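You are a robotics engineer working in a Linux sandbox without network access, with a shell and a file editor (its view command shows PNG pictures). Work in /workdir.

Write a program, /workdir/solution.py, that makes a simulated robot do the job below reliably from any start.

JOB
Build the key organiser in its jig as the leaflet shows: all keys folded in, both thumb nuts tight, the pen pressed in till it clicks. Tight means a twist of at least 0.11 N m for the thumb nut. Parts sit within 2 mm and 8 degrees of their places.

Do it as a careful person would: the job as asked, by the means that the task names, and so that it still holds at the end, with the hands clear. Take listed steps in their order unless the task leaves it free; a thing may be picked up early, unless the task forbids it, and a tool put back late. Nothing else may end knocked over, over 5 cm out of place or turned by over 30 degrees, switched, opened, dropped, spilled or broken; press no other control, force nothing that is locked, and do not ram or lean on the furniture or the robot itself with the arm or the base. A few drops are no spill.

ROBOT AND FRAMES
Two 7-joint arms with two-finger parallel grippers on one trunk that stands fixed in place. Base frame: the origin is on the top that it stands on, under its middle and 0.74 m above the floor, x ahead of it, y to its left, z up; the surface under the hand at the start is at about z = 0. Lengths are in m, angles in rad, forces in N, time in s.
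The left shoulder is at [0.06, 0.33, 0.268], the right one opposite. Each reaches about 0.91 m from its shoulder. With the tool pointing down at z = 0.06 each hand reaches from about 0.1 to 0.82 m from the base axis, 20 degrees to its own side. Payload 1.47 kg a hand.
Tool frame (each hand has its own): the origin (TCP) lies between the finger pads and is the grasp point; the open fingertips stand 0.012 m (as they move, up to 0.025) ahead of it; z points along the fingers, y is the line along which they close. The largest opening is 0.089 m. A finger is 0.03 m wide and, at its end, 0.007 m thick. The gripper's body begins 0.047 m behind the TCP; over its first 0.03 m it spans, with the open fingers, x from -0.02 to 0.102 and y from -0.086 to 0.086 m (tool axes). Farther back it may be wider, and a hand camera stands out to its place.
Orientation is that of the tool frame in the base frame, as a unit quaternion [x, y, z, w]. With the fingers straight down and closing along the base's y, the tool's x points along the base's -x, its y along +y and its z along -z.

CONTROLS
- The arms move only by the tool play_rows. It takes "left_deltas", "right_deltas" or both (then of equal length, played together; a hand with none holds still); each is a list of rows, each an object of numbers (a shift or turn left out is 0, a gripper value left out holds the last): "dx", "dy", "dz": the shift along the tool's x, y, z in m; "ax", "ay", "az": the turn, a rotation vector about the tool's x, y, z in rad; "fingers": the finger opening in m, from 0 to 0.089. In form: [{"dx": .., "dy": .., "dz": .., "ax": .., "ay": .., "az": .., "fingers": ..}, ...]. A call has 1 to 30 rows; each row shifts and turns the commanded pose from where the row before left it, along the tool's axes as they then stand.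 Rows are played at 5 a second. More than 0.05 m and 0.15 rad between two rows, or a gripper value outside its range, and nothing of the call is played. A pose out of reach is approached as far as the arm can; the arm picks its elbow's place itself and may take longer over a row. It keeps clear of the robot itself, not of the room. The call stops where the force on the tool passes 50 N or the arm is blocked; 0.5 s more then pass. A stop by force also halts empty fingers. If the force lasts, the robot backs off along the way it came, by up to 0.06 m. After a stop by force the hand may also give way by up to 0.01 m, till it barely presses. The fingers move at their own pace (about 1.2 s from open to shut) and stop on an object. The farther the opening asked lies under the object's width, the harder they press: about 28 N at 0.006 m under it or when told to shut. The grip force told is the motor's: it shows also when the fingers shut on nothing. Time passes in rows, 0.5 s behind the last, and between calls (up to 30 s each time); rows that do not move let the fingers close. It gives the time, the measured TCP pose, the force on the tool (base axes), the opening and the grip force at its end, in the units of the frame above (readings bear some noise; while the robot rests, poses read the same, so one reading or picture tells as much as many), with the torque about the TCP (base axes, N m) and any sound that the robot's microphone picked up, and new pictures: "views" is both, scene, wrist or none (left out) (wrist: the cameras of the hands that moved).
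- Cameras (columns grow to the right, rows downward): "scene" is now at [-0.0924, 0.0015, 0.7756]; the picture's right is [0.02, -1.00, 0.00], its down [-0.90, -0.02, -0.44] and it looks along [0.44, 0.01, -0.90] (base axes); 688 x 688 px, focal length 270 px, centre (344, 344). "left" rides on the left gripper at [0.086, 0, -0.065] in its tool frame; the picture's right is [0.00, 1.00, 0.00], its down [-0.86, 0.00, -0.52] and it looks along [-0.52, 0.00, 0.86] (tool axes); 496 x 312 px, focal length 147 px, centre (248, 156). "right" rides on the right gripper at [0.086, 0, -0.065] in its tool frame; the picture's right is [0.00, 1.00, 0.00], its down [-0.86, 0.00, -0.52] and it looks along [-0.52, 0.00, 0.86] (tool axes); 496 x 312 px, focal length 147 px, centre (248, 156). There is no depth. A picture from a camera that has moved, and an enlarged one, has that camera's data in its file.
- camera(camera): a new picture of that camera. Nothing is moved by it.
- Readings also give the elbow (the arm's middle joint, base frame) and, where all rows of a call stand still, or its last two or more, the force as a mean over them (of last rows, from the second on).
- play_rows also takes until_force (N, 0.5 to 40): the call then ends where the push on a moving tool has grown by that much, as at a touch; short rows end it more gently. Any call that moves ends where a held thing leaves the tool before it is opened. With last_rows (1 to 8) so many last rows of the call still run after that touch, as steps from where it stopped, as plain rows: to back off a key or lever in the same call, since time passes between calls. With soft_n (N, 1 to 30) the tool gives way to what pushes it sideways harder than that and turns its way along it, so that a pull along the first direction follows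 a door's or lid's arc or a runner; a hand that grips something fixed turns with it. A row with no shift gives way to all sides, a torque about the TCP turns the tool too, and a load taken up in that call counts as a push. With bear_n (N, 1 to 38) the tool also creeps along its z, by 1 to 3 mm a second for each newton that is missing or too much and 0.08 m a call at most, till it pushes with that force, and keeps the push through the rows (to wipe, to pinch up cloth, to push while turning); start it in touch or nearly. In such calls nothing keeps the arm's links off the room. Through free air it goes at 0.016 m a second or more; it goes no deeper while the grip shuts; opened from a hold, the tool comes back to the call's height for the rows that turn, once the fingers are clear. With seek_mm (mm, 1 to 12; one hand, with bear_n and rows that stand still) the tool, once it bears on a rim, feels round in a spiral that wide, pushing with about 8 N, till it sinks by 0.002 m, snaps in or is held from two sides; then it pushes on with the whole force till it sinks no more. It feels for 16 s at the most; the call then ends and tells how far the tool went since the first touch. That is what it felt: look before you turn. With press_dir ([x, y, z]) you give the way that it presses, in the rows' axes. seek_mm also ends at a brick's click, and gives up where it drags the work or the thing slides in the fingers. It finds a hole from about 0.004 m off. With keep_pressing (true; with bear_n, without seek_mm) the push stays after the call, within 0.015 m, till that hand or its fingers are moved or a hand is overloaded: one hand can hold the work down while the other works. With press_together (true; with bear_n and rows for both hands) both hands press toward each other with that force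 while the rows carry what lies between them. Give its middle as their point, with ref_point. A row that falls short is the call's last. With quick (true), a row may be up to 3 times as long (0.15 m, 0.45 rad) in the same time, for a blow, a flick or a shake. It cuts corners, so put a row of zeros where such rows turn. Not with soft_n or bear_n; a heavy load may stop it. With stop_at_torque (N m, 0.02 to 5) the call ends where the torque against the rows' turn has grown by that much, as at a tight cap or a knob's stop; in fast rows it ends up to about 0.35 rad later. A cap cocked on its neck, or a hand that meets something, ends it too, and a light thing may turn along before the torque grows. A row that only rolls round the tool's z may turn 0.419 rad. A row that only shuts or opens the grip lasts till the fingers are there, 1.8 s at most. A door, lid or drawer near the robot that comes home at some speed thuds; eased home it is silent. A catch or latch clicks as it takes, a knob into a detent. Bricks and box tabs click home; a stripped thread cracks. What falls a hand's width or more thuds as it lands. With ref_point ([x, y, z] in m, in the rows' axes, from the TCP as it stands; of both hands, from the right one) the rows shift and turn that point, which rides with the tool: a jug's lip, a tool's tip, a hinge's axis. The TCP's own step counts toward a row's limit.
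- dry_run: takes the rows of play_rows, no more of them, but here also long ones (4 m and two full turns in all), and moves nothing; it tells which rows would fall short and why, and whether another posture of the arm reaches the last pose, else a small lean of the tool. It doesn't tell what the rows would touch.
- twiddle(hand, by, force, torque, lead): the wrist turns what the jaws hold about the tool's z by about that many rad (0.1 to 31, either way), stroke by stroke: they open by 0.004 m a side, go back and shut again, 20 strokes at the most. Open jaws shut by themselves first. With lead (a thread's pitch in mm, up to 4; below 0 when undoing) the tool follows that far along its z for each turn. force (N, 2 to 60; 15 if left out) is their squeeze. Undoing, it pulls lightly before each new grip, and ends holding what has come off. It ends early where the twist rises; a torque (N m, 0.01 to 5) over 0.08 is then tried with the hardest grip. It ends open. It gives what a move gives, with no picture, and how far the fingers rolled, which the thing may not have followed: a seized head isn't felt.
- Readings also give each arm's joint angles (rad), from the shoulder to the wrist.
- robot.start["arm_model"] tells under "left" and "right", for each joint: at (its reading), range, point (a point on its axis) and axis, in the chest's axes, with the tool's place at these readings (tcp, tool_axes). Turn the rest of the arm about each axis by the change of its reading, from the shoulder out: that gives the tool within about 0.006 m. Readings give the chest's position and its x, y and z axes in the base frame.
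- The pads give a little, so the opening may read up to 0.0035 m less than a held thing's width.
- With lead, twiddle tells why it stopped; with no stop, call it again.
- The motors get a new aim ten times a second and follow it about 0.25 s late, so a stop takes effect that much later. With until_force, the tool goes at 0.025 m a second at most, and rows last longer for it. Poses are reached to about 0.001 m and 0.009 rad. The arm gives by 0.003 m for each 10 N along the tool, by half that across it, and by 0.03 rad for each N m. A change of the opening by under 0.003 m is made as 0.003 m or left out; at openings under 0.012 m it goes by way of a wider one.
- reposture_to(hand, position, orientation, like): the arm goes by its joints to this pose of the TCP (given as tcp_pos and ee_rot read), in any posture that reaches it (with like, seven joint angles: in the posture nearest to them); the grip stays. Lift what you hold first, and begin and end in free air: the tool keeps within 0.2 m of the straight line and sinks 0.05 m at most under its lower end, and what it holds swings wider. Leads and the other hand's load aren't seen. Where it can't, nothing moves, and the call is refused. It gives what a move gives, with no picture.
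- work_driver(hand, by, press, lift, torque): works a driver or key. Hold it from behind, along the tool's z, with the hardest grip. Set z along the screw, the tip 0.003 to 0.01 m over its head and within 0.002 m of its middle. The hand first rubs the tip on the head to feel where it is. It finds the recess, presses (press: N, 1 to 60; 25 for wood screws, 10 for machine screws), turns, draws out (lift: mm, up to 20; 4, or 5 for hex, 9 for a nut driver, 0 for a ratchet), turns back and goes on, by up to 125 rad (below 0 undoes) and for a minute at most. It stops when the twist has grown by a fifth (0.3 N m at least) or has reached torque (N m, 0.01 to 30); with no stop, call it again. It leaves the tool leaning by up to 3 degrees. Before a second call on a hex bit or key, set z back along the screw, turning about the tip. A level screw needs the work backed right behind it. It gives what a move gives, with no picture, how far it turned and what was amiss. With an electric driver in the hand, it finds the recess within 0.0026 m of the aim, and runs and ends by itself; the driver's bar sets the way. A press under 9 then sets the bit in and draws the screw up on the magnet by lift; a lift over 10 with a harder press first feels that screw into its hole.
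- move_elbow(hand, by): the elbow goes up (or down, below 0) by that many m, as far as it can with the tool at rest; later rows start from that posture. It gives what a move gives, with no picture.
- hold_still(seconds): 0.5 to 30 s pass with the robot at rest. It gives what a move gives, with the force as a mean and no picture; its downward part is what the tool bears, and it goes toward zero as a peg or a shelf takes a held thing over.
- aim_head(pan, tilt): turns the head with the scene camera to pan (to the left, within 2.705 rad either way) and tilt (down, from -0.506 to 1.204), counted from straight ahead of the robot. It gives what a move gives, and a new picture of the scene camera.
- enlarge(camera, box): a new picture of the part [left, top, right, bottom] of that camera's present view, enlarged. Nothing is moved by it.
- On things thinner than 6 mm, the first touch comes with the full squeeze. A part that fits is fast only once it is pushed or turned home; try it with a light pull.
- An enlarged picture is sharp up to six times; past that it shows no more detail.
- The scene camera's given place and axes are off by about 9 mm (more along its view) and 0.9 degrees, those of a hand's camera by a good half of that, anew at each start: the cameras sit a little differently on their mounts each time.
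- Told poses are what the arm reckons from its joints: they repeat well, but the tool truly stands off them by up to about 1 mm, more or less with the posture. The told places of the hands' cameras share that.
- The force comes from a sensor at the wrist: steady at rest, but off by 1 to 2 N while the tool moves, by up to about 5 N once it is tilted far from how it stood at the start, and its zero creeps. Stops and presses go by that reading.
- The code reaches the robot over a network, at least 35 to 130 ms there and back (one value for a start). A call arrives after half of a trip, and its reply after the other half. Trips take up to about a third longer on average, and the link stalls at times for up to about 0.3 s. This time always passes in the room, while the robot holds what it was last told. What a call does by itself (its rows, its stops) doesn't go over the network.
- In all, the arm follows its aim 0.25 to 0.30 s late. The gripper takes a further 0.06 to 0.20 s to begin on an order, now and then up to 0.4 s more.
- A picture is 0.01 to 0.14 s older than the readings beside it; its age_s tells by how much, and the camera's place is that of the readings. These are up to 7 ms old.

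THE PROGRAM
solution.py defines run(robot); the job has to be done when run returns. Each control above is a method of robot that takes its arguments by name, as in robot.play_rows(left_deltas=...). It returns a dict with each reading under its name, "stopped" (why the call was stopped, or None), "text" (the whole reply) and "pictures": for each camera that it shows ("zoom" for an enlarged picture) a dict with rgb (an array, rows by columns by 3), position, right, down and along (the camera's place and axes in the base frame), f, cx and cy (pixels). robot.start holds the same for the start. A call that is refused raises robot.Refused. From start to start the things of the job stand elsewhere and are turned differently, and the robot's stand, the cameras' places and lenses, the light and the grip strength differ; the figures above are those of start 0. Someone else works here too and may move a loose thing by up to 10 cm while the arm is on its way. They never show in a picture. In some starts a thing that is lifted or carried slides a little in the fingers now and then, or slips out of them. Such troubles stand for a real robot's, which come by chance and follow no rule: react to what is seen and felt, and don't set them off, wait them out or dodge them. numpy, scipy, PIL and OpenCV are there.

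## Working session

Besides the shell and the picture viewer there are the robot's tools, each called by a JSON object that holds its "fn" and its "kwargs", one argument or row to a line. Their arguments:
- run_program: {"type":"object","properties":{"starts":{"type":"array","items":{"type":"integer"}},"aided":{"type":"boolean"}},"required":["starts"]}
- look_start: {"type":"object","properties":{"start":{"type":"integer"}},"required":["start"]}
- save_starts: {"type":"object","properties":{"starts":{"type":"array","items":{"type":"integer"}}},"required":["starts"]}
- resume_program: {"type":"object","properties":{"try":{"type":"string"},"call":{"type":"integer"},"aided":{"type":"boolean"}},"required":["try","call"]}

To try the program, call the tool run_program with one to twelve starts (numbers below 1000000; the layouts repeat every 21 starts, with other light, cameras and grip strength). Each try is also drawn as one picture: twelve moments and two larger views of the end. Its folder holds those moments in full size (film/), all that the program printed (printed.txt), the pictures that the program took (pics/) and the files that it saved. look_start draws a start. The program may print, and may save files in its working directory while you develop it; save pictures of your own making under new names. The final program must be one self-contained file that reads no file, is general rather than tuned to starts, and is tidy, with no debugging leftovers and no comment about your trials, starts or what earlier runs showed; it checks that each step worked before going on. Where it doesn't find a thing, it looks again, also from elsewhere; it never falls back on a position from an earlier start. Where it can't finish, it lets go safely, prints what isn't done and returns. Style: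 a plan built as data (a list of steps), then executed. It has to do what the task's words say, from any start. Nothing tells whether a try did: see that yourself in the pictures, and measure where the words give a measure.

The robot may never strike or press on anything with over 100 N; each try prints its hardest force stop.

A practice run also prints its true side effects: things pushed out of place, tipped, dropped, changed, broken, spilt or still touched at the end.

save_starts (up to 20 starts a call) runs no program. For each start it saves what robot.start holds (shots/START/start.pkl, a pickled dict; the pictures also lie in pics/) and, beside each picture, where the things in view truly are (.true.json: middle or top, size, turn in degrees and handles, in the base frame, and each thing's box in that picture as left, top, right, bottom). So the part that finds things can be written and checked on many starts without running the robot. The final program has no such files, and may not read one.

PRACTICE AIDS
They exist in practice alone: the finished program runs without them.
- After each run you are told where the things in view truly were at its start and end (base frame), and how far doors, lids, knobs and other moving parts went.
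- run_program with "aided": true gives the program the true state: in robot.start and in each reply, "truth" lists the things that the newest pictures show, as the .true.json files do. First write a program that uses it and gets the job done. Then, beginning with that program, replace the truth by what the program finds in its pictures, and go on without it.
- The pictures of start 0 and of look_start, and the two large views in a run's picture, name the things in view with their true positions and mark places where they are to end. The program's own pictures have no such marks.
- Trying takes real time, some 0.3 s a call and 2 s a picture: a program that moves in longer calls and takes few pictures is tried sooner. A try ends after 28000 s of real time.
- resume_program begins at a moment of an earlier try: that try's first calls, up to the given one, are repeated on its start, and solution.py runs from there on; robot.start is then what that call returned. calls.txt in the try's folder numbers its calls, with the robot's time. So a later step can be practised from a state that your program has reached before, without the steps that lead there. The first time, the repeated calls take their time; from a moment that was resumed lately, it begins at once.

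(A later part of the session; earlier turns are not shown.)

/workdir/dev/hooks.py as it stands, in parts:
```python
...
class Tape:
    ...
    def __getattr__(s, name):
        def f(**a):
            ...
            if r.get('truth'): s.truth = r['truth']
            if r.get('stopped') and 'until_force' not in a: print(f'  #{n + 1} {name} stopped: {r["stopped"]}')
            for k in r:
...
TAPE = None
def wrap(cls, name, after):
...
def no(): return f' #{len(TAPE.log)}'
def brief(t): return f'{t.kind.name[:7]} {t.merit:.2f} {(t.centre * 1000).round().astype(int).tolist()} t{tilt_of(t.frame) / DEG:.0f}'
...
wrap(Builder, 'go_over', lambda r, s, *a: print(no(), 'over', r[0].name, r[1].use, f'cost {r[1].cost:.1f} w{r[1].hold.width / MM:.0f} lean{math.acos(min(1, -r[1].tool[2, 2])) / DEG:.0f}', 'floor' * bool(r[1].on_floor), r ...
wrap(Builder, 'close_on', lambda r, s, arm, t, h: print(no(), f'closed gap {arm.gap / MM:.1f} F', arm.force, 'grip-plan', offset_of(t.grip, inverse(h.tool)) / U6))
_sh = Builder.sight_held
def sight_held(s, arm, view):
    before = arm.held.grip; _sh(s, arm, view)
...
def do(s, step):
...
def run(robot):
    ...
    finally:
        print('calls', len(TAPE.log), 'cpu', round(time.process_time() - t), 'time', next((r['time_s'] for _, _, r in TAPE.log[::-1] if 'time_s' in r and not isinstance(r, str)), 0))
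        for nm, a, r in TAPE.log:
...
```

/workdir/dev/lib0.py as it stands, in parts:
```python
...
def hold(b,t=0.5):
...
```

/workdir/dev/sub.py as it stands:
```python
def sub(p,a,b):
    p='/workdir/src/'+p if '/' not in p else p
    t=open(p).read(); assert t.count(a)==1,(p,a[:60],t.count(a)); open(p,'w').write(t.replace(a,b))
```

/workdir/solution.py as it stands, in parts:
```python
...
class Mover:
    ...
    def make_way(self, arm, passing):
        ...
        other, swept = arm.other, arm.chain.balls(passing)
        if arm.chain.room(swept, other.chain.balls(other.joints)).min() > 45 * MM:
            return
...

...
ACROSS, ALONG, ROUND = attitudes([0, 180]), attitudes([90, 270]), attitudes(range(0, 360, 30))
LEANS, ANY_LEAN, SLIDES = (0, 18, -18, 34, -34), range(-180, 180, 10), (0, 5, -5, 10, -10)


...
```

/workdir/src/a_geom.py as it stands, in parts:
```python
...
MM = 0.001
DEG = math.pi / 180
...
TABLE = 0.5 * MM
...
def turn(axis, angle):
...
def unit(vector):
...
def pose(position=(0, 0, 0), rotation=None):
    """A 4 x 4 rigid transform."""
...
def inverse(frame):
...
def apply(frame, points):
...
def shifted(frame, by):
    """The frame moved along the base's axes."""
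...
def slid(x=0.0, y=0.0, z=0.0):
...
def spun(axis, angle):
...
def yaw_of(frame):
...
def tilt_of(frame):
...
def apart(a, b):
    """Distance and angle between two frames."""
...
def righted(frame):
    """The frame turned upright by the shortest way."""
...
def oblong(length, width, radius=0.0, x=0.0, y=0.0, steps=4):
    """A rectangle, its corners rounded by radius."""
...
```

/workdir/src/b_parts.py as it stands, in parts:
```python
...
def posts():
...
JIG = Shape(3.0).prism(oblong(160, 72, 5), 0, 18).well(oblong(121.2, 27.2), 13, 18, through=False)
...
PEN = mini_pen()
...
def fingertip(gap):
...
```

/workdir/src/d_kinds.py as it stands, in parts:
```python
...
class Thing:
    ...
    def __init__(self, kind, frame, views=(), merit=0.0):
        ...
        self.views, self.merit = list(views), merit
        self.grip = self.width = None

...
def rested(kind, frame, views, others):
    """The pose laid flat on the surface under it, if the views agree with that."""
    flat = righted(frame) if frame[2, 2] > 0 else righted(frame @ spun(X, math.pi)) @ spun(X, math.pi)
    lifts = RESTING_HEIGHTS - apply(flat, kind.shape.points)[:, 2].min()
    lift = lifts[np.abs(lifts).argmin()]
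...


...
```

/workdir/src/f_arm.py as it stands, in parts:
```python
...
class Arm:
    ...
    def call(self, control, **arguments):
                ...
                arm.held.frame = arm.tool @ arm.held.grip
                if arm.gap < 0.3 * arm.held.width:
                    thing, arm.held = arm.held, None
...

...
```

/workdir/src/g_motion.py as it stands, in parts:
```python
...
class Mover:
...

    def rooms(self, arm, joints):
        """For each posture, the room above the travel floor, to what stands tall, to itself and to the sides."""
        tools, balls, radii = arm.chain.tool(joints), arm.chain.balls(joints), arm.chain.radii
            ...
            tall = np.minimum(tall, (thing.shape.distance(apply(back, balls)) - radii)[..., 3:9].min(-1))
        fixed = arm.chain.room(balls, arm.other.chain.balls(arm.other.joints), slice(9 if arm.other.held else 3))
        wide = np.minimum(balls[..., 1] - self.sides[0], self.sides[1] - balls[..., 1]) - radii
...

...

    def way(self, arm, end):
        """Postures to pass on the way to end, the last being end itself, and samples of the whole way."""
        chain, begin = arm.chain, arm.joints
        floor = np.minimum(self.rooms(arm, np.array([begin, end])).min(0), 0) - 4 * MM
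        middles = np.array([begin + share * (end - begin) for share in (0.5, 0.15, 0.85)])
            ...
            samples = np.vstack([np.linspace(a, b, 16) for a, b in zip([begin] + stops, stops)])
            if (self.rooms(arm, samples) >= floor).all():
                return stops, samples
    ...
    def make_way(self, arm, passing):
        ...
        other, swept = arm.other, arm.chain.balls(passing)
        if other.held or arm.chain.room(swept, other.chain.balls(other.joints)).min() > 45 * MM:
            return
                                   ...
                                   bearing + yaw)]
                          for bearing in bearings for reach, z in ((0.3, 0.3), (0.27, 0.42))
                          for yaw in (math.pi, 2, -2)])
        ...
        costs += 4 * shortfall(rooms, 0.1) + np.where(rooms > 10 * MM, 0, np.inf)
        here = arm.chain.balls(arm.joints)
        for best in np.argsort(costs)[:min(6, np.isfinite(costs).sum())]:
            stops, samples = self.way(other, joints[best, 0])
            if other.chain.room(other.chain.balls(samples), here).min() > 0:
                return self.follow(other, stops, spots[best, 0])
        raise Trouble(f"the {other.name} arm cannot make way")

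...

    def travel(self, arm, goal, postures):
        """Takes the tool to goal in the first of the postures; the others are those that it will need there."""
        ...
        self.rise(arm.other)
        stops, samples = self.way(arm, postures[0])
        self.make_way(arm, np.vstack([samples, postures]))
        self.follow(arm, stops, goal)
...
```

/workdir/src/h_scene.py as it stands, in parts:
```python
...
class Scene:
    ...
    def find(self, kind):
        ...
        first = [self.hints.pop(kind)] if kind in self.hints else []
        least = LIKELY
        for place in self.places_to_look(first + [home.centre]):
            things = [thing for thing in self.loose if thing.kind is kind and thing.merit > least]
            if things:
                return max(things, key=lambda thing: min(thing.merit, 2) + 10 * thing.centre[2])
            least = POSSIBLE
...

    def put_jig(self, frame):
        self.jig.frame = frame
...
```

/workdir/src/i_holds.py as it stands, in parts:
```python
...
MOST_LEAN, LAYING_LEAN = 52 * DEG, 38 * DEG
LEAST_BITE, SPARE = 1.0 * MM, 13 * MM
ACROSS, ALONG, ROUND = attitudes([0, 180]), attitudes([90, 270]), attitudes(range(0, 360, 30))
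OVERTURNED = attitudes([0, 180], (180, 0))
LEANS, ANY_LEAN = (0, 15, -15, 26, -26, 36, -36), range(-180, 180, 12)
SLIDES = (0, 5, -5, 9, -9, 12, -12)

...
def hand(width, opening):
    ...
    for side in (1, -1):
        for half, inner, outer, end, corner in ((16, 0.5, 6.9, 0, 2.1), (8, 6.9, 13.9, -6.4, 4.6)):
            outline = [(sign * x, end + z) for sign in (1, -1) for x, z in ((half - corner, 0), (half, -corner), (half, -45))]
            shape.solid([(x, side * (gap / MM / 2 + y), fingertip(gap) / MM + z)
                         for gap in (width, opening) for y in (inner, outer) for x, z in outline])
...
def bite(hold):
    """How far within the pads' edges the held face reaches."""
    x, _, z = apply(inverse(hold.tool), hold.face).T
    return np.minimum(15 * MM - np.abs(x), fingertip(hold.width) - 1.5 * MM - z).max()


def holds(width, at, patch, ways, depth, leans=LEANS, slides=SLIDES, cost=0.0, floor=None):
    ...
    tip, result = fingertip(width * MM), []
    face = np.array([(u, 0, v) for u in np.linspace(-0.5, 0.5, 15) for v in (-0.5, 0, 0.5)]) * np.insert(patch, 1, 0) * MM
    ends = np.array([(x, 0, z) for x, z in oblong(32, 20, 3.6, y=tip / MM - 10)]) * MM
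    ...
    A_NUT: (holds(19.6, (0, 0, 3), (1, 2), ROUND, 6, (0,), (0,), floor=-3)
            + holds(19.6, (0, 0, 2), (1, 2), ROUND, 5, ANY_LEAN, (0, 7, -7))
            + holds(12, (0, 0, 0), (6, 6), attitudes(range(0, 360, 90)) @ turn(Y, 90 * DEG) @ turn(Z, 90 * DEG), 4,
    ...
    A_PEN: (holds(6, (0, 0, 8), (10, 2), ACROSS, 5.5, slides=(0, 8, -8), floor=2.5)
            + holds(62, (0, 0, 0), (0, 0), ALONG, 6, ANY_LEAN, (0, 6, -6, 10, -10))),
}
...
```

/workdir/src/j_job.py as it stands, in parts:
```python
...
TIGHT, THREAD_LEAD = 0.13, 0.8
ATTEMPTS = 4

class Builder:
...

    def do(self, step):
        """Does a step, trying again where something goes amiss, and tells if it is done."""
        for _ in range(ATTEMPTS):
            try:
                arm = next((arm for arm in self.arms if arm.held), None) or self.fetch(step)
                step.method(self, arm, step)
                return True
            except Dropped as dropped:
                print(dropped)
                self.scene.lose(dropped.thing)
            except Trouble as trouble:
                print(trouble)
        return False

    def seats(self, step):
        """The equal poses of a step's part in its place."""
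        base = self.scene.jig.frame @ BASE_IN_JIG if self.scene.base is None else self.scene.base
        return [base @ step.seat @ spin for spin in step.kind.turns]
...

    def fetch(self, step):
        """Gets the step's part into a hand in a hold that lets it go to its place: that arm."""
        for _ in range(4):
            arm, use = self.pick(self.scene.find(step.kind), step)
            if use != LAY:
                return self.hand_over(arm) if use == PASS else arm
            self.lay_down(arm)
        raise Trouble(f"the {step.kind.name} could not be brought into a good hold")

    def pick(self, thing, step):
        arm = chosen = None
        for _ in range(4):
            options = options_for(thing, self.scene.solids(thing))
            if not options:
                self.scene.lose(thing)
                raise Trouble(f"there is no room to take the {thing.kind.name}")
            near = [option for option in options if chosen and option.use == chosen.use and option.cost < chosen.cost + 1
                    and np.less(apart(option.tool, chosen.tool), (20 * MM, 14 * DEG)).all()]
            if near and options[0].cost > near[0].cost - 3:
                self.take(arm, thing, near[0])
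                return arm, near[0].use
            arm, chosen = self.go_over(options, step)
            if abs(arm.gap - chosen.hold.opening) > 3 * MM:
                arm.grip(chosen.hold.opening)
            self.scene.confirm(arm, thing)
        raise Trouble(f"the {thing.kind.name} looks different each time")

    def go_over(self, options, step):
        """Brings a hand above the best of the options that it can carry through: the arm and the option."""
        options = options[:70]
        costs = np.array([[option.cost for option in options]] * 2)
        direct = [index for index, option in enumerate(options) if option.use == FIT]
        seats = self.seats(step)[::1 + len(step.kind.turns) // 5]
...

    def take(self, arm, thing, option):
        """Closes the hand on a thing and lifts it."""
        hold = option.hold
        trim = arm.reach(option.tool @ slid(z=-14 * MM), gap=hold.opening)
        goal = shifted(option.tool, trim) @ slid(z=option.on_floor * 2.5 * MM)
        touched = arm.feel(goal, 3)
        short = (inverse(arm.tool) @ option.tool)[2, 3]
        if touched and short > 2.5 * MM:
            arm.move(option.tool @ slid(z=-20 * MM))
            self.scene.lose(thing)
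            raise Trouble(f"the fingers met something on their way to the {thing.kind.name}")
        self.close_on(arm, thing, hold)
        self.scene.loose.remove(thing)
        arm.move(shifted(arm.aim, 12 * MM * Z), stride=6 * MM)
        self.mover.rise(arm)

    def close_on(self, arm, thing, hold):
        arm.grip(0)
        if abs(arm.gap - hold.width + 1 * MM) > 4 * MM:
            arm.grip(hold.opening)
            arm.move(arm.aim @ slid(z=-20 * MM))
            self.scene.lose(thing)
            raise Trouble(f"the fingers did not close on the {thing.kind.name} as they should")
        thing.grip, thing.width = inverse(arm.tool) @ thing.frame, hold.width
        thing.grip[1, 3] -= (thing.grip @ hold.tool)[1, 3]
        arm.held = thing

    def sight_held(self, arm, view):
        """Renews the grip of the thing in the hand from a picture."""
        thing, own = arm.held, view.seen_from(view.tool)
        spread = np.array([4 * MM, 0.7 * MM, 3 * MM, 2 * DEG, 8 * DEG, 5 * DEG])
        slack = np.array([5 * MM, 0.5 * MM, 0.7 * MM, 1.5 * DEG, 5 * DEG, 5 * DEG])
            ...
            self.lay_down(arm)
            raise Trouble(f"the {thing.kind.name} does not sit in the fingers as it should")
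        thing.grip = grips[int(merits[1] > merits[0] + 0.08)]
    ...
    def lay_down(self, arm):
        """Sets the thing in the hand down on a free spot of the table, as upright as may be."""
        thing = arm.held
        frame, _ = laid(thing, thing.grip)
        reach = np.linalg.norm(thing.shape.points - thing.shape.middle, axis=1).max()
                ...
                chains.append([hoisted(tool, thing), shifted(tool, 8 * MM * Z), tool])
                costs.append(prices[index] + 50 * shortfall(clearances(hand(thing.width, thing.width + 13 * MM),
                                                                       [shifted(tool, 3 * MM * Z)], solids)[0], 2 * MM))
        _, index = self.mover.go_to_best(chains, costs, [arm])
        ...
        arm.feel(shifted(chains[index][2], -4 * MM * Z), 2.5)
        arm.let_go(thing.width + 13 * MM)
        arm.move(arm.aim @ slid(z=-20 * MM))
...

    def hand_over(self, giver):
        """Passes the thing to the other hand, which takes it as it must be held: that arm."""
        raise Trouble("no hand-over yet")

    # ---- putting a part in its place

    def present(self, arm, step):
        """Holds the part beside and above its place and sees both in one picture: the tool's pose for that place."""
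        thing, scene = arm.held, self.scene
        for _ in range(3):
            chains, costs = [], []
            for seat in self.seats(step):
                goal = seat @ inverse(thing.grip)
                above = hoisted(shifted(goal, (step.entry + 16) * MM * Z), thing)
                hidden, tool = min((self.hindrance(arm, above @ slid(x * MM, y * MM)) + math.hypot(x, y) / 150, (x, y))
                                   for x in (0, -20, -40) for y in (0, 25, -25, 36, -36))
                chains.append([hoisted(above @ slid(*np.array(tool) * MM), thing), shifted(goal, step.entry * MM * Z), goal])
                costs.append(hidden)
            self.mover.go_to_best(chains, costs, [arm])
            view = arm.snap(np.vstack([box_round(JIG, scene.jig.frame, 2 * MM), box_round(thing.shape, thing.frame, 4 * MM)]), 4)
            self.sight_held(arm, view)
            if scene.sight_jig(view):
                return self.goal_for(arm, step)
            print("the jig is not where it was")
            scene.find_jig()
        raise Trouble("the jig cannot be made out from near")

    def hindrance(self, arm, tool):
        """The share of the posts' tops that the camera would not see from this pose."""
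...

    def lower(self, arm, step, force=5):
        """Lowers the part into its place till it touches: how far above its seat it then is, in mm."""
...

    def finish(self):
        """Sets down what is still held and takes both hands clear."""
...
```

```bash
cd /workdir && export OMP_NUM_THREADS=1 && python3 - <<'E'
exec(open('dev/sub.py').read())
sub('i_holds.py','''        for half, inner, outer, end, corner in ((16, 0.5, 6.9, 0, 2.1), (8, 6.9, 13.9, -6.4, 4.6)):
            outline = [(sign * x, end + z) for sign in (1, -1) for x, z in ((half - corner, 0), (half, -corner), (half, -45))]
''','''        for half, inner, outer, end, radius in ((16, 0.5, 6.9, 0, 3.6), (8, 6.9, 13.9, -6.4, 7.9)):
            outline = [*oblong(2 * half, 90, radius, y=end - 45, steps=3)[:8], (half, end - 45), (-half, end - 45)]
''')
sub('i_holds.py','''np.linspace(-0.5, 0.5, 15) for v in (-0.5, 0, 0.5)]''','''np.linspace(-0.5, 0.5, 41) for v in (-0.5, 0.5)]''')
sub('i_holds.py','''range(-180, 180, 12)
SLIDES = (0, 5, -5, 9, -9, 12, -12)''','''range(-180, 180, 10)
SLIDES = (0, 4, -4, 7, -7, 9, -9, 11, -11, 13, -13)''')
sub('i_holds.py','ANY_LEAN, (0, 6, -6, 10, -10))','ANY_LEAN)')
sub('i_holds.py','ROUND, 5, ANY_LEAN, (0, 7, -7))','ROUND, 5, ANY_LEAN, (0, 5, -5, 9, -9))')
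sub('i_holds.py','LEAST_BITE, SPARE = 1.0 * MM','LEAST_BITE, SPARE = 0.95 * MM')
sub('d_kinds.py','''    flat = righted(frame) if frame[2, 2] > 0 else righted(frame @ spun(X, math.pi)) @ spun(X, math.pi)
''','''    side = max((spun(X, quarter * math.pi / 2) for quarter in range(4)), key=lambda each: (frame @ each)[2, 2])
    flat = righted(frame @ side) @ inverse(side)
''')
E
cat > /tmp/h.py <<'E'
exec(open('/workdir/dev/all.py').read())
def test(kind,rot,note):
    fr=pose((0.3,0,0),rot); fr=shifted(fr,Z*(TABLE-apply(fr,kind.shape.points)[:,2].min())); th=Thing(kind,fr)
    t=time.time(); o=options_for(th,[]); 
    print(kind.name,note,f'{time.time()-t:.2f}s',len(o),*[f'({x.cost:.1f} {x.use} w{x.hold.width*1000:.0f} l{math.acos(min(1,-x.tool[2,2]))/DEG:.0f} b{bite(x.hold)*1000:.1f} {int(x.on_floor)})' for x in o[:40:3][:4]])
I=np.eye(3); F=turn(X,math.pi)
for k in (A_BRASS_KEY,A_LINER): test(k,I,'up')
for k in (A_BRASS_KEY,A_NUT): test(k,F,'flip')
for k in (A_NUT,A_PEN): test(k,turn(X,math.pi/2),'side')
test(A_PEN,turn(X,50*DEG),'50');test(A_PEN,F,'flip')
E
python3 /tmp/h.py
```

```text
brass key up 0.03s 24 (3.1 fit w22 l15 b1.1 1) (3.1 fit w22 l15 b1.1 1) (3.4 fit w22 l26 b1.2 1) (3.7 fit w22 l36 b1.3 1)
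liner up 0.02s 12 (3.5 fit w26 l15 b1.0 1) (3.5 fit w26 l15 b1.0 1) (3.9 fit w26 l26 b1.0 1) (4.1 fit w26 l36 b1.1 1)
brass key flip 4.86s 24 (6.2 pass w22 l15 b1.1 1) (6.2 pass w22 l26 b1.2 1) (6.2 pass w22 l36 b1.3 1) (6.2 pass w22 l36 b1.3 1)
thumb nut flip 0.04s 108 (13.9 lay w20 l50 b2.6 1) (13.9 lay w20 l50 b2.6 1) (13.9 lay w20 l50 b2.6 1) (13.9 lay w20 l50 b2.6 1)
thumb nut side 0.02s 27 (6.0 lay w20 l20 b4.3 1) (6.6 lay w20 l10 b4.2 0) (7.2 lay w20 l30 b4.4 0) (7.8 lay w20 l10 b4.2 0)
pen side 0.53s 18 (3.6 pass w62 l0 b1.5 1) (4.1 pass w62 l10 b1.5 1) (4.3 pass w62 l30 b1.6 1) (4.3 pass w62 l20 b1.4 1)
pen 50 0.27s 22 (4.1 fit w6 l52 b1.7 1) (4.1 fit w6 l52 b1.7 1) (6.6 lay w62 l10 b1.5 1) (7.8 lay w62 l40 b1.9 1)
pen flip 0.79s 20 (2.3 pass w62 l0 b4.5 0) (2.3 pass w62 l10 b4.5 0) (2.4 pass w62 l20 b4.5 1) (2.4 pass w62 l20 b4.5 1)
```

```bash
cd /workdir && export OMP_NUM_THREADS=1 && python3 - <<'E'
exec(open('dev/sub.py').read())
sub('i_holds.py','''    x, _, z = apply(inverse(hold.tool), hold.face).T
    return np.minimum(15 * MM - np.abs(x), fingertip(hold.width) - 1.5 * MM - z).max()''','''    x, _, z = apply(inverse(hold.tool), hold.face).T
    run = np.array([x[-2] - x[0], z[-2] - z[0]])
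    slant = np.abs(unit(run)).sum() if np.linalg.norm(run) > 3 * MM else 1
    return slant * np.minimum(15 * MM - np.abs(x), fingertip(hold.width) - 1.5 * MM - z).max()''')
sub('i_holds.py','LEAST_BITE, SPARE = 0.95 * MM','LEAST_BITE, SPARE = 1.3 * MM')
E
cat >> /tmp/h.py <<'E'
fr=pose((0.3,0,0),turn(X,50*DEG)); fr=shifted(fr,Z*(TABLE-apply(fr,PEN.points)[:,2].min()))
print(*[f'({x.cost:.1f} {x.use} rel{math.acos(-x.hold.tool[2,2])/DEG:.0f} cam{x.hold.tool[2,0]:.1f} b{bite(x.hold)*1000:.1f})' for x in options_for(Thing(A_PEN,fr),[])])
E
python3 /tmp/h.py
```

```text
brass key up 0.03s 20 (2.6 fit w22 l15 b1.4 1) (2.6 fit w22 l15 b1.4 1) (2.8 fit w22 l26 b1.6 1) (3.1 fit w22 l36 b1.8 1)
liner up 0.02s 8 (3.1 fit w26 l26 b1.4 1) (3.1 fit w26 l26 b1.4 1) (3.4 fit w26 l36 b1.6 1)
brass key flip 4.12s 20 (5.5 pass w8 l36 b1.6 1) (5.5 pass w22 l26 b1.6 1) (5.6 pass w22 l36 b1.8 1) (5.6 pass w8 l36 b1.6 1)
thumb nut flip 0.04s 108 (13.9 lay w20 l50 b2.6 1) (13.9 lay w20 l50 b2.6 1) (13.9 lay w20 l50 b2.6 1) (13.9 lay w20 l50 b2.6 1)
thumb nut side 0.02s 27 (6.0 lay w20 l20 b4.3 1) (6.6 lay w20 l10 b4.2 0) (7.2 lay w20 l30 b4.4 0) (7.8 lay w20 l10 b4.2 0)
pen side 0.53s 18 (3.6 pass w62 l0 b1.5 1) (4.1 pass w62 l10 b1.5 1) (4.3 pass w62 l30 b1.6 1) (4.3 pass w62 l20 b1.4 1)
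pen 50 0.20s 22 (3.8 fit w6 l52 b2.0 1) (3.8 fit w6 l52 b2.0 1) (6.6 lay w62 l10 b1.5 1) (7.8 lay w62 l40 b1.9 1)
pen flip 0.73s 18 (2.3 pass w62 l0 b4.5 0) (2.3 pass w62 l10 b4.5 0) (2.4 pass w62 l20 b4.5 1) (2.4 pass w62 l20 b4.5 1)
(3.8 fit rel15 cam-0.3 b2.0) (3.8 fit rel15 cam-0.3 b2.0) (3.8 fit rel15 cam0.3 b2.0) (3.8 fit rel15 cam0.3 b2.0) (4.3 pass rel80 cam-1.0 b1.6) (5.0 pass rel100 cam1.0 b1.6) (6.6 lay rel60 cam0.9 b1.5) (7.2 lay rel0 cam-0.0 b1.6) (7.4 lay rel70 cam0.9 b1.4) (7.8 lay rel10 cam-0.2 b1.9) (7.8 lay rel60 cam-0.9 b1.5) (7.8 lay rel80 cam1.0 b1.6) (8.3 lay rel50 cam0.8 b1.5) (8.5 lay rel90 cam1.0 b1.9) (8.7 lay rel70 cam-0.9 b1.4) (9.1 lay rel20 cam0.3 b1.6) (9.1 lay rel20 cam-0.3 b1.6) (9.6 lay rel50 cam-0.8 b1.5) (10.3 lay rel30 cam-0.5 b1.4) (10.3 lay rel30 cam0.5 b1.4) (11.5 lay rel40 cam0.6 b1.5) (12.8 lay rel40 cam-0.6 b1.5)
```

```bash
cd /workdir && export OMP_NUM_THREADS=1 && python3 - <<'E'
exec(open('dev/sub.py').read())
t=open('src/j_job.py').read()
def cut(a,b,new):
    global t
    i,j=t.index(a),t.index(b); t=t[:i]+new+t[j:]
cut('    def do(self','    def seats(','''    def do(self, step):
        """Does a step, trying again where something goes amiss, and tells if it is done."""
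        for _ in range(ATTEMPTS):
            try:
                step.method(self, self.fetch(step), step)
                return True
            except Dropped as dropped:
                print(dropped)
                self.scene.lose(dropped.thing)
            except Trouble as trouble:
                print(trouble)
                for arm in self.arms:
                    if arm.held:
                        arm.held.misses += 1
        return False

''')
cut('    def fetch(','    def go_over(','''    def fetch(self, step):
        """Gets the step's part into a hand in a hold that lets it go to its place: that arm."""
        for _ in range(6):
            arm = next((arm for arm in self.arms if arm.held), None) or self.pick(self.scene.find(step.kind), step)
            if arm.held.use == LAY or arm.held.misses > 1:
                self.lay_down(arm)
            elif arm.held.use == PASS:
                self.hand_over(arm)
            else:
                return arm
        raise Trouble(f"the {step.kind.name} could not be brought into a good hold")

    def pick(self, thing, step):
        """Looks at a thing from near and takes it: the arm that holds it."""
        arm = chosen = None
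        for _ in range(4):
            options = options_for(thing, self.scene.solids(thing))
            if not options:
                self.scene.lose(thing)
                raise Trouble(f"there is no room to take the {thing.kind.name}")
            near = [option for option in options if chosen and (option.use == chosen.use or chosen.use == LAY)
                    and option.cost < chosen.cost + 1 and np.less(apart(option.tool, chosen.tool), (20 * MM, 14 * DEG)).all()]
            if near and options[0].cost > near[0].cost - 3:
                self.take(arm, thing, near[0])
                return arm
            arm, chosen = self.go_over(options, step)
            if abs(arm.gap - chosen.hold.opening) > 3 * MM:
                arm.grip(chosen.hold.opening)
            self.scene.confirm(arm, thing)
        raise Trouble(f"the {thing.kind.name} looks different each time")

''')
cut('    def take(','    def sight_held(','''    def take(self, arm, thing, option):
        """Closes the hand on a thing and lifts it."""
        arm.reach(option.tool @ slid(z=-12 * MM), gap=option.hold.opening)
        try:
            self.close_on(arm, thing, option)
        except Trouble:
            self.scene.lose(thing)
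            raise
        self.scene.loose.remove(thing)
        arm.held = thing
        arm.move(shifted(arm.aim, 12 * MM * Z), stride=6 * MM)
        self.mover.rise(arm)

    def close_on(self, arm, thing, option):
        """Feels the last of the way to a hold and shuts the fingers; where that fails, draws back."""
        hold, back = option.hold, option.tool @ slid(z=-25 * MM)
        if arm.feel(option.tool @ slid(z=option.on_floor * 3 * MM), 3) and (inverse(arm.tool) @ option.tool)[2, 3] > 3 * MM:
            arm.move(back)
            raise Trouble(f"the fingers met something on their way to the {thing.kind.name}")
        if option.on_floor and bite(hold) < 2.5 * MM:
            arm.bear(4, gap=0)
        else:
            arm.grip(0)
        if abs(arm.gap - hold.width + 1 * MM) > 3.5 * MM:
            arm.grip(hold.opening)
            arm.move(back)
            raise Trouble(f"the fingers did not close on the {thing.kind.name} as they should")
        thing.grip, thing.hold, thing.use, thing.misses = inverse(arm.tool) @ thing.frame, hold, option.use, 0
        thing.grip[1, 3] -= (thing.grip @ hold.tool)[1, 3]

''')
cut('    def hand_over(','    # ---- putting','''    def hand_over(self, giver):
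        """Passes the thing in the air to the other hand, which takes it as it must be held."""
        thing, taker = giver.held, giver.other
        first = thing.hold._replace(tool=inverse(thing.grip))
        meetings = [(frame, hold) for hold in second_holds(thing.kind, first)[:6]
                    for frame in meeting_poses(first.tool, hold.tool, -np.sign(giver.chain.shoulder[1]))]
        if not meetings:
            thing.use = LAY
            return
        takes = np.array([[frame @ hold.tool @ slid(z=-back * MM) for back in (90, 0)] for frame, hold in meetings])
        postures, costs = self.mover.postures(taker, takes)
        costs += [hold_cost(hold) + max(tool[2, 2], 0) for (_, hold), tool in zip(meetings, takes[:, 1])]
        _, index = self.mover.go_to_best([[frame @ first.tool] for frame, _ in meetings], costs, [giver])
        hold = meetings[index][1]
        self.mover.travel(taker, takes[index, 0], postures[index], beside=True)
        taker.reach(thing.frame @ hold.tool @ slid(z=-35 * MM), gap=hold.opening)
        view, others = taker.snap(box_round(thing.shape, thing.frame, 6 * MM), 5), giver.screens(giver.tool, giver.gap)
        frame = search(thing.shape, thing.kind.paint, [thing.frame], [view], NEARLY * 0.6)
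        frame = refine(thing.shape, frame, [view], (2, 1.2, 0.8, 0.6), others, thing.frame, NEARLY * 0.4)
        taken = Thing(thing.kind, frame if likeness(thing.kind, frame, [view], others) > POSSIBLE else thing.frame)
        taker.reach(taken.frame @ hold.tool @ slid(z=-14 * MM))
        self.close_on(taker, taken, Option(0, FIT, hold, taken.frame @ hold.tool, False))
        giver.let_go(first.width + SPARE)
        taker.held = taken
        giver.move(giver.aim @ slid(z=-80 * MM))
        taker.move(taker.aim @ slid(z=-40 * MM))

''')
cut('    def lower(','    def finish(','''    def lower(self, arm, step, force):
        """Lowers the part into its place till it touches: how far above its seat it then is, in mm."""
        goal = self.present(arm, step)
        arm.reach(shifted(goal, (step.entry + 12) * MM * Z), shifted(goal, (step.entry + 4) * MM * Z))
        arm.feel(shifted(goal, -2.5 * MM * Z), force)
        return self.height(arm, step)

    def height(self, arm, step):
        return (arm.held.frame[2, 3] - self.seats(step)[0][2, 3]) / MM

    def release(self, arm):
        """Opens the hand and draws it back."""
        thing = arm.let_go(arm.held.hold.width + 10 * MM)
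        arm.move(arm.aim @ slid(z=-12 * MM), hoisted(arm.aim @ slid(z=-45 * MM)))
        return thing

    def inspect(self, arm, step, thing):
        """Books a part as built if a picture, or else one from another side, shows it in its place."""
        scene = self.scene
        seat = min(self.seats(step), key=lambda each: apart(each, thing.frame)[1])
        thing.seat, thing.frame = inverse(scene.base) @ seat, seat
        scene.built.append(thing)
        for again in (False, True):
            if again:
                arm = self.look_down_at(thing.centre, yaw_of(arm.tool))
            view = arm.snap(box_round(JIG, scene.jig.frame, 2 * MM), 4)
            scene.sight_jig(view)
            if scene.is_seated(thing, view):
                scene.wanted[thing.kind] -= 1
                return
        scene.built.remove(thing)
        scene.lose(thing)
        raise Trouble(f"the {thing.kind.name} does not lie as it should")

    def look_down_at(self, place, unlike):
        yaws = np.arange(12) * 30 * DEG
        goals = [[down_at(np.r_[place[:2], 0.11], yaw)] for yaw in yaws]
        return self.mover.go_to_best(goals, 2 - 2 * np.cos(yaws - unlike))[0]

    def drop_in(self, arm, step):
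        """For the post scale, which goes into the pocket as far as the fingers let it and sinks the rest."""
        if self.lower(arm, step, 3) > step.entry - 0.8:
            arm.move(shifted(arm.aim, 10 * MM * Z))
            raise Trouble("the post scale caught on the pocket's rim")
        self.inspect(arm, step, self.release(arm))

    def slide_on(self, arm, step):
        """For parts that go down over the posts."""
        firm = bite(arm.held.hold) > 2.5 * MM
        if self.lower(arm, step, 5 if firm else 2.5) > step.entry - 4 and firm and arm.held.misses:
            arm.bear(6, seek_mm=3)
        if self.height(arm, step) > step.entry - 4:
            arm.move(shifted(arm.aim, 10 * MM * Z))
            raise Trouble(f"the {step.kind.name} missed the post")
        self.inspect(arm, step, self.release(arm))

    def screw_on(self, arm, step):
        self.lower(arm, step, 3)
        thing, arm.held = arm.held, None
        for _ in range(5):
            reply = arm.call("twiddle", hand=arm.name, by=31, force=25, torque=TIGHT, lead=THREAD_LEAD)
            print(reply["text"][:500], (arm.tool @ thing.grip)[2, 3] - self.seats(step)[0][2, 3])
            if reply["stopped"]:
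                break
        arm.held = thing
        arm.held = None
        arm.grip(0.032)
        arm.move(arm.aim @ slid(z=-12 * MM), hoisted(arm.aim @ slid(z=-45 * MM)))
        self.inspect(arm, step, thing)

    def press_in(self, arm, step):
        self.lower(arm, step, 3)
        reply = arm.play(arm.rows([shifted(arm.aim, -12 * MM * Z)], 2 * MM), until_force=25)
        print(reply["text"], self.height(arm, step))
        self.inspect(arm, step, self.release(arm))

''')
t=t.replace("frame, _ = laid(thing, thing.grip)","frame, _ = laid(thing.shape, inverse(thing.grip), thing.hold.width)")
t=t.replace("""                costs.append(prices[index] + 50 * shortfall(clearances(hand(thing.width, thing.width + 13 * MM),
                                                                       [shifted(tool, 3 * MM * Z)], solids)[0], 2 * MM))""","""                room = clearances(hand(width, width + SPARE), [shifted(tool, 3 * MM * Z)], solids)[0]
                costs.append(prices[index] + 50 * shortfall(room, 2 * MM))""")
t=t.replace("""        thing = arm.held
        frame, _ = laid(thing.shape, inverse(thing.grip), thing.hold.width)""","""        thing, width = arm.held, arm.held.hold.width
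        frame, _ = laid(thing.shape, inverse(thing.grip), width)""")
t=t.replace("arm.let_go(thing.width + 13 * MM)","arm.let_go(width + SPARE)")
t=t.replace("""            self.lay_down(arm)
            raise Trouble(f"the {thing.kind.name} does not sit""","""            raise Trouble(f"the {thing.kind.name} does not sit""")
t=t.replace("ATTEMPTS = 4","ATTEMPTS = 6")
open('src/j_job.py','w').write(t)
sub('f_arm.py','0.3 * arm.held.width','0.3 * arm.held.hold.width')
sub('d_kinds.py','''        self.grip = self.width = None''','''        self.grip = self.hold = self.use = self.seat = None
        self.misses = 0''')
open('src/i_holds.py','a').write('''

def meeting_poses(first, second, side):
    """Poses in the air for a thing on which two tools lie so, with the second one toward that side of the robot."""
    across = unit(first[:3, 2] - second[:3, 2])
    facing = Rotation.align_vectors([side * Y], [across])[0].as_matrix()
    return [pose((x, 0, 0.2), turn(Z, yaw * DEG) @ turn(Y, spin * DEG) @ facing)
            for x in (0.24, 0.32) for yaw in (0, 25, -25) for spin in range(0, 360, 30)]
''')
sub('g_motion.py','''    def rooms(self, arm, joints):
        """For each posture, the room above the travel floor, to what stands tall, to itself and to the sides."""''','''    def rooms(self, arm, joints, beside=False):
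        """For each posture, the room above the travel floor, to what stands tall, to the robot and to the sides.

        Of the other arm only the foot counts, unless this one is to work beside it."""''')
sub('g_motion.py','''slice(9 if arm.other.held else 3))''','''slice(None if beside else 3)) - beside * 15 * MM''')
sub('g_motion.py','def way(self, arm, end):','def way(self, arm, end, beside=False):')
sub('g_motion.py','self.rooms(arm, np.array([begin, end]))','self.rooms(arm, np.array([begin, end]), beside)')
sub('g_motion.py','self.rooms(arm, samples) >= floor','self.rooms(arm, samples, beside) >= floor')
sub('g_motion.py','if other.held or arm.chain.room','if arm.chain.room')
sub('g_motion.py','def travel(self, arm, goal, postures):','def travel(self, arm, goal, postures, beside=False):')
sub('g_motion.py','''        stops, samples = self.way(arm, postures[0])
        self.make_way(arm, np.vstack([samples, postures]))''','''        stops, samples = self.way(arm, postures[0], beside)
        if not beside:
            self.make_way(arm, np.vstack([samples, postures]))''')
sub('g_motion.py','''            stops, samples = self.way(other, joints[best, 0])
            if other.chain.room(other.chain.balls(samples), here).min() > 0:
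                return self.follow(other, stops, spots[best, 0])
''','''            try:
                stops, _ = self.way(other, joints[best, 0], beside=True)
            except Trouble:
                continue
            return self.follow(other, stops, spots[best, 0])
''')
sub('g_motion.py','''        here = arm.chain.balls(arm.joints)
''','')
sub('g_motion.py','''((0.3, 0.3), (0.27, 0.42))''','''((0.3, 0.3), (0.22, 0.33), (0.4, 0.25))''')
sub('h_scene.py','''    def put_jig(''','''    def is_seated(self, thing, view):
        """Whether the picture shows a built part where it belongs."""
        others, slack = self.screens(thing), np.array([0.7 * MM, 0.7 * MM, 3 * MM, 4 * DEG, 4 * DEG, 10 * DEG])
        starts = [thing.frame, search(thing.shape, thing.kind.paint, [thing.frame], [view], slack)]
        frames = [refine(thing.shape, start, [view], (2.5, 1.5, 0.8, 0.6), others, thing.frame, slack) for start in starts]
        merits = [likeness(thing.kind, frame, [view], others) for frame in frames]
        best = int(merits[1] > merits[0] + 0.1)
        offset = offset_of(thing.kind.tidy(frames[best]), thing.kind.tidy(thing.frame))
        self.last = merits[best], offset
        return (merits[best] > 1.5 and np.linalg.norm(offset[:2]) < 2 * MM and offset[2] < 3 * MM
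                and tilt_of(frames[best]) < 7 * DEG and (thing.kind.round or abs(offset[5]) < 5 * DEG))

    def put_jig(''')
sub('h_scene.py','''        least = LIKELY
        for place''','''        least = np.inf if first else LIKELY
        for place''')
sub('h_scene.py','''min(thing.merit, 2) + 10 * thing.centre[2])''','''min(thing.merit, 2) + 10 * thing.centre[2] - span(thing.centre, self.jig.centre))''')
H='/workdir/dev/hooks.py'
sub(H,"U6 =","""import faulthandler, builtins
LOG = open('log.txt', 'w', buffering=1); faulthandler.enable(LOG)
def print(*a): builtins.print(*a, file=LOG)
U6 =""")
sub(H,"""wrap(Builder, 'close_on', lambda r, s, arm, t, h: print(no(), f'closed gap {arm.gap / MM:.1f} F', arm.force, 'grip-plan', offset_of(t.grip, inverse(h.tool)) / U6))""",
"""wrap(Builder, 'close_on', lambda r, s, arm, t, o: print(no(), f'closed gap {arm.gap / MM:.1f} bite {bite(o.hold) / MM:.1f} grip-plan', (offset_of(t.grip, inverse(o.hold.tool)) / U6)[:3]))
wrap(Scene, 'is_seated', lambda r, s, t, v: print(no(), 'seated', r, round(s.last[0], 2), s.last[1] / U6))
wrap(Builder, 'lay_down', lambda r, s, arm: print(no(), 'laid', brief(s.scene.loose[-1])))
wrap(Builder, 'hand_over', lambda r, s, arm: print(no(), 'handed over'))""")
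sub(H,"print('calls', len(TAPE.log)","builtins.print('END', *open('log.txt').read().splitlines()[-1:])\n        print('calls', len(TAPE.log)")
sub(H,"stopped: {r[\"stopped\"]}'","stopped: {r[\"stopped\"][:110]}'")
E
grep -n "width" src/j_job.py | grep "thing.width"; python3 dev/build.py dev/hooks.py
```

```text
2118 lines
```

{"fn": "run_program", "kwargs": {
  "starts": [0,5,15,18],
  "aided": true
}}

```text
start 0: the program ran to its end; ended at 3 s after 3 calls; force stops 0; side effects: none; picture: runs/017_start0/film.png
truly, at the start (base frame, m): key jig middle [0.259, 0.101, 0.009], turned -45.0 degrees; post scale middle [0.359, 0.305, 0.03], turned -81.0 degrees; brass door key middle [0.28, 0.358, 0.017], turned -90.0 degrees; brass door key middle [0.235, 0.358, 0.017], turned -90.0 degrees; steel door key middle [0.28, -0.182, 0.017], turned -90.0 degrees; steel door key middle [0.235, -0.182, 0.017], turned -90.0 degrees; liner plate middle [0.33, 0.33, 0.017], turned -90.0 degrees; spacer ring middle [0.28, 0.282, 0.018], turned -90.0 degrees; spacer ring middle [0.235, 0.282, 0.018], turned -90.0 degrees; pen scale middle [0.38, -0.21, 0.02], turned -90.0 degrees; thumb nut middle [0.197, -0.19, 0.008], turned -164.0 degrees; thumb nut middle [0.199, -0.272, 0.01], turned 180.0 degrees; mini pen middle [0.33, -0.209, 0.015], turned -90.0 degrees; key organiser leaflet middle [0.535, 0.118, 0.133], turned -92.0 degrees; key organiser parts board middle [0.31, 0.33, 0.009], turned -90.0 degrees; key organiser parts board middle [0.31, -0.21, 0.008], turned -90.0 degrees
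truly, at the end (base frame, m): key jig middle [0.259, 0.101, 0.009], turned -45.0 degrees; post scale middle [0.359, 0.305, 0.03], turned -81.0 degrees; brass door key middle [0.28, 0.358, 0.017], turned -90.0 degrees; brass door key middle [0.235, 0.358, 0.017], turned -90.0 degrees; steel door key middle [0.28, -0.182, 0.017], turned -90.0 degrees; steel door key middle [0.235, -0.182, 0.017], turned -90.0 degrees; liner plate middle [0.33, 0.33, 0.017], turned -90.0 degrees; spacer ring middle [0.28, 0.282, 0.018], turned -90.0 degrees; spacer ring middle [0.235, 0.282, 0.018], turned -90.0 degrees; pen scale middle [0.38, -0.21, 0.02], turned -90.0 degrees; thumb nut middle [0.197, -0.19, 0.008], turned -164.0 degrees; thumb nut middle [0.199, -0.272, 0.01], turned 180.0 degrees; mini pen middle [0.33, -0.209, 0.015], turned -90.0 degrees; key organiser leaflet middle [0.535, 0.118, 0.133], turned -92.0 degrees; key organiser parts board middle [0.31, 0.33, 0.009], turned -90.0 degrees; key organiser parts board middle [0.31, -0.21, 0.008], turned -90.0 degrees
END NOT DONE: press the pen in till it clicks

start 5: the program ran to its end; ended at 267 s after 193 calls; force stops 0; side effects: none; picture: runs/017_start5/film.png
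truly, at the start (base frame, m): key jig middle [0.198, -0.065, 0.009], turned -56.0 degrees; post scale middle [0.15, 0.149, 0.023], turned 77.0 degrees; brass door key middle [0.23, 0.208, 0.017], turned -90.0 degrees; brass door key middle [0.185, 0.208, 0.017], turned -90.0 degrees; steel door key middle [0.23, -0.332, 0.017], turned -90.0 degrees; steel door key middle [0.185, -0.332, 0.017], turned -90.0 degrees; liner plate middle [0.28, 0.18, 0.017], turned -90.0 degrees; spacer ring middle [0.23, 0.132, 0.018], turned -90.0 degrees; spacer ring middle [0.179, 0.135, 0.016], turned -98.0 degrees; pen scale middle [0.33, -0.36, 0.02], turned -90.0 degrees; thumb nut middle [0.146, -0.382, 0.008], turned -129.0 degrees; thumb nut middle [0.26, -0.438, 0.014], turned -117.0 degrees; mini pen middle [0.28, -0.359, 0.015], turned -90.0 degrees; key organiser leaflet middle [0.51, -0.037, 0.133], turned -88.0 degrees; key organiser parts board middle [0.26, 0.18, 0.009], turned -90.0 degrees; key organiser parts board middle [0.26, -0.36, 0.008], turned -90.0 degrees
truly, at the end (base frame, m): key jig middle [0.198, -0.065, 0.009], turned -56.0 degrees; post scale middle [0.198, -0.065, 0.029], turned -56.0 degrees; brass door key middle [0.215, -0.091, 0.021], turned 124.0 degrees; steel door key middle [0.23, -0.332, 0.017], turned -90.0 degrees; steel door key middle [0.185, -0.332, 0.017], turned -90.0 degrees; liner plate middle [0.198, -0.066, 0.023], turned 124.0 degrees; spacer ring middle [0.23, 0.132, 0.018], turned -90.0 degrees; spacer ring middle [0.179, 0.135, 0.016], turned -98.0 degrees; pen scale middle [0.33, -0.36, 0.02], turned -90.0 degrees; thumb nut middle [0.26, -0.438, 0.014], turned -117.0 degrees; mini pen middle [0.28, -0.359, 0.015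], turned -90.0 degrees; key organiser parts board middle [0.26, -0.36, 0.008], turned -90.0 degrees; key organiser leaflet middle [0.51, -0.037, 0.133], turned -88.0 degrees
END NOT DONE: press the pen in till it clicks

start 15: the program ran to its end; ended at 279 s after 247 calls; force stops 0; side effects: none; picture: runs/017_start15/film.png
truly, at the start (base frame, m): key jig middle [0.282, 0.104, 0.009], turned -132.0 degrees; post scale middle [0.334, 0.42, 0.025], turned 112.0 degrees; brass door key middle [0.28, 0.358, 0.017], turned -90.0 degrees; brass door key middle [0.235, 0.358, 0.017], turned -90.0 degrees; steel door key middle [0.28, -0.182, 0.017], turned -90.0 degrees; steel door key middle [0.235, -0.182, 0.017], turned -90.0 degrees; liner plate middle [0.331, 0.331, 0.022], turned -89.0 degrees; spacer ring middle [0.28, 0.282, 0.018], turned -90.0 degrees; spacer ring middle [0.235, 0.282, 0.018], turned -90.0 degrees; pen scale middle [0.38, -0.21, 0.02], turned -90.0 degrees; thumb nut middle [0.307, -0.282, 0.014], turned -49.0 degrees; thumb nut middle [0.196, -0.285, 0.008], turned -54.0 degrees; mini pen middle [0.33, -0.209, 0.015], turned -90.0 degrees; key organiser leaflet middle [0.565, -0.02, 0.133], turned -90.0 degrees; key organiser parts board middle [0.31, -0.21, 0.008], turned -90.0 degrees; key organiser parts board middle [0.31, 0.33, 0.009], turned -90.0 degrees
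truly, at the end (base frame, m): key jig middle [0.282, 0.104, 0.009], turned -132.0 degrees; post scale middle [0.283, 0.104, 0.029], turned 48.0 degrees; steel door key middle [0.304, 0.127, 0.026], turned -132.0 degrees; steel door key middle [0.262, 0.08, 0.026], turned 48.0 degrees; liner plate middle [0.282, 0.104, 0.023], turned 48.0 degrees; spacer ring middle [0.341, -0.061, 0.002], turned 180.0 degrees; spacer ring middle [0.26, -0.06, 0.002], turned -68.0 degrees; pen scale middle [0.38, -0.21, 0.02], turned -90.0 degrees; thumb nut middle [0.307, -0.282, 0.014], turned -49.0 degrees; thumb nut middle [0.196, -0.285, 0.008], turned -54.0 degrees; mini pen middle [0.33, -0.209, 0.015], turned -90.0 degrees; key organiser parts board middle [0.31, -0.21, 0.008], turned -90.0 degrees; key organiser leaflet middle [0.565, -0.02, 0.133], turned -90.0 degrees; key organiser parts board middle [0.31, 0.33, 0.009], turned -90.0 degrees
END NOT DONE: press the pen in till it clicks

start 18: the program ran to its end; ended at 290 s after 270 calls; force stops 0; side effects: none; picture: runs/017_start18/film.png
truly, at the start (base frame, m): key jig middle [0.39, 0.131, 0.009], turned -113.0 degrees; post scale middle [0.475, 0.378, 0.023], turned -14.0 degrees; brass door key middle [0.328, 0.41, 0.017], turned -89.0 degrees; brass door key middle [0.283, 0.409, 0.017], turned -89.0 degrees; steel door key middle [0.33, -0.132, 0.017], turned -90.0 degrees; steel door key middle [0.285, -0.132, 0.017], turned -90.0 degrees; liner plate middle [0.378, 0.383, 0.017], turned -89.0 degrees; spacer ring middle [0.33, 0.334, 0.018], turned -89.0 degrees; spacer ring middle [0.285, 0.333, 0.018], turned -89.0 degrees; pen scale middle [0.43, -0.16, 0.02], turned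 -90.0 degrees; thumb nut middle [0.281, -0.184, 0.014], turned -175.0 degrees; thumb nut middle [0.329, -0.254, 0.008], turned 68.0 degrees; mini pen middle [0.237, -0.096, 0.003], turned 83.0 degrees; key organiser parts board middle [0.358, 0.383, 0.009], turned -89.0 degrees; key organiser leaflet middle [0.581, 0.104, 0.133], turned -89.0 degrees; key organiser parts board middle [0.36, -0.16, 0.008], turned -90.0 degrees
truly, at the end (base frame, m): key jig middle [0.39, 0.131, 0.009], turned -113.0 degrees; post scale middle [0.391, 0.131, 0.029], turned -113.0 degrees; brass door key middle [0.402, 0.16, 0.021], turned -113.0 degrees; brass door key middle [0.378, 0.102, 0.021], turned 67.0 degrees; steel door key middle [0.403, 0.16, 0.026], turned -113.0 degrees; steel door key middle [0.379, 0.103, 0.026], turned 67.0 degrees; liner plate middle [0.391, 0.131, 0.023], turned -113.0 degrees; spacer ring middle [0.24, 0.0, 0.002], turned -118.0 degrees; spacer ring middle [0.319, 0.0, 0.002], turned -58.0 degrees; pen scale middle [0.43, -0.16, 0.02], turned -90.0 degrees; thumb nut middle [0.281, -0.184, 0.014], turned -175.0 degrees; thumb nut middle [0.329, -0.254, 0.008], turned 68.0 degrees; mini pen middle [0.237, -0.096, 0.003], turned 83.0 degrees; key organiser parts board middle [0.36, -0.16, 0.008], turned -90.0 degrees; key organiser parts board middle [0.358, 0.383, 0.009], turned -89.0 degrees; key organiser leaflet middle [0.581, 0.104, 0.133], turned -89.0 degrees
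END NOT DONE: press the pen in till it clicks
```

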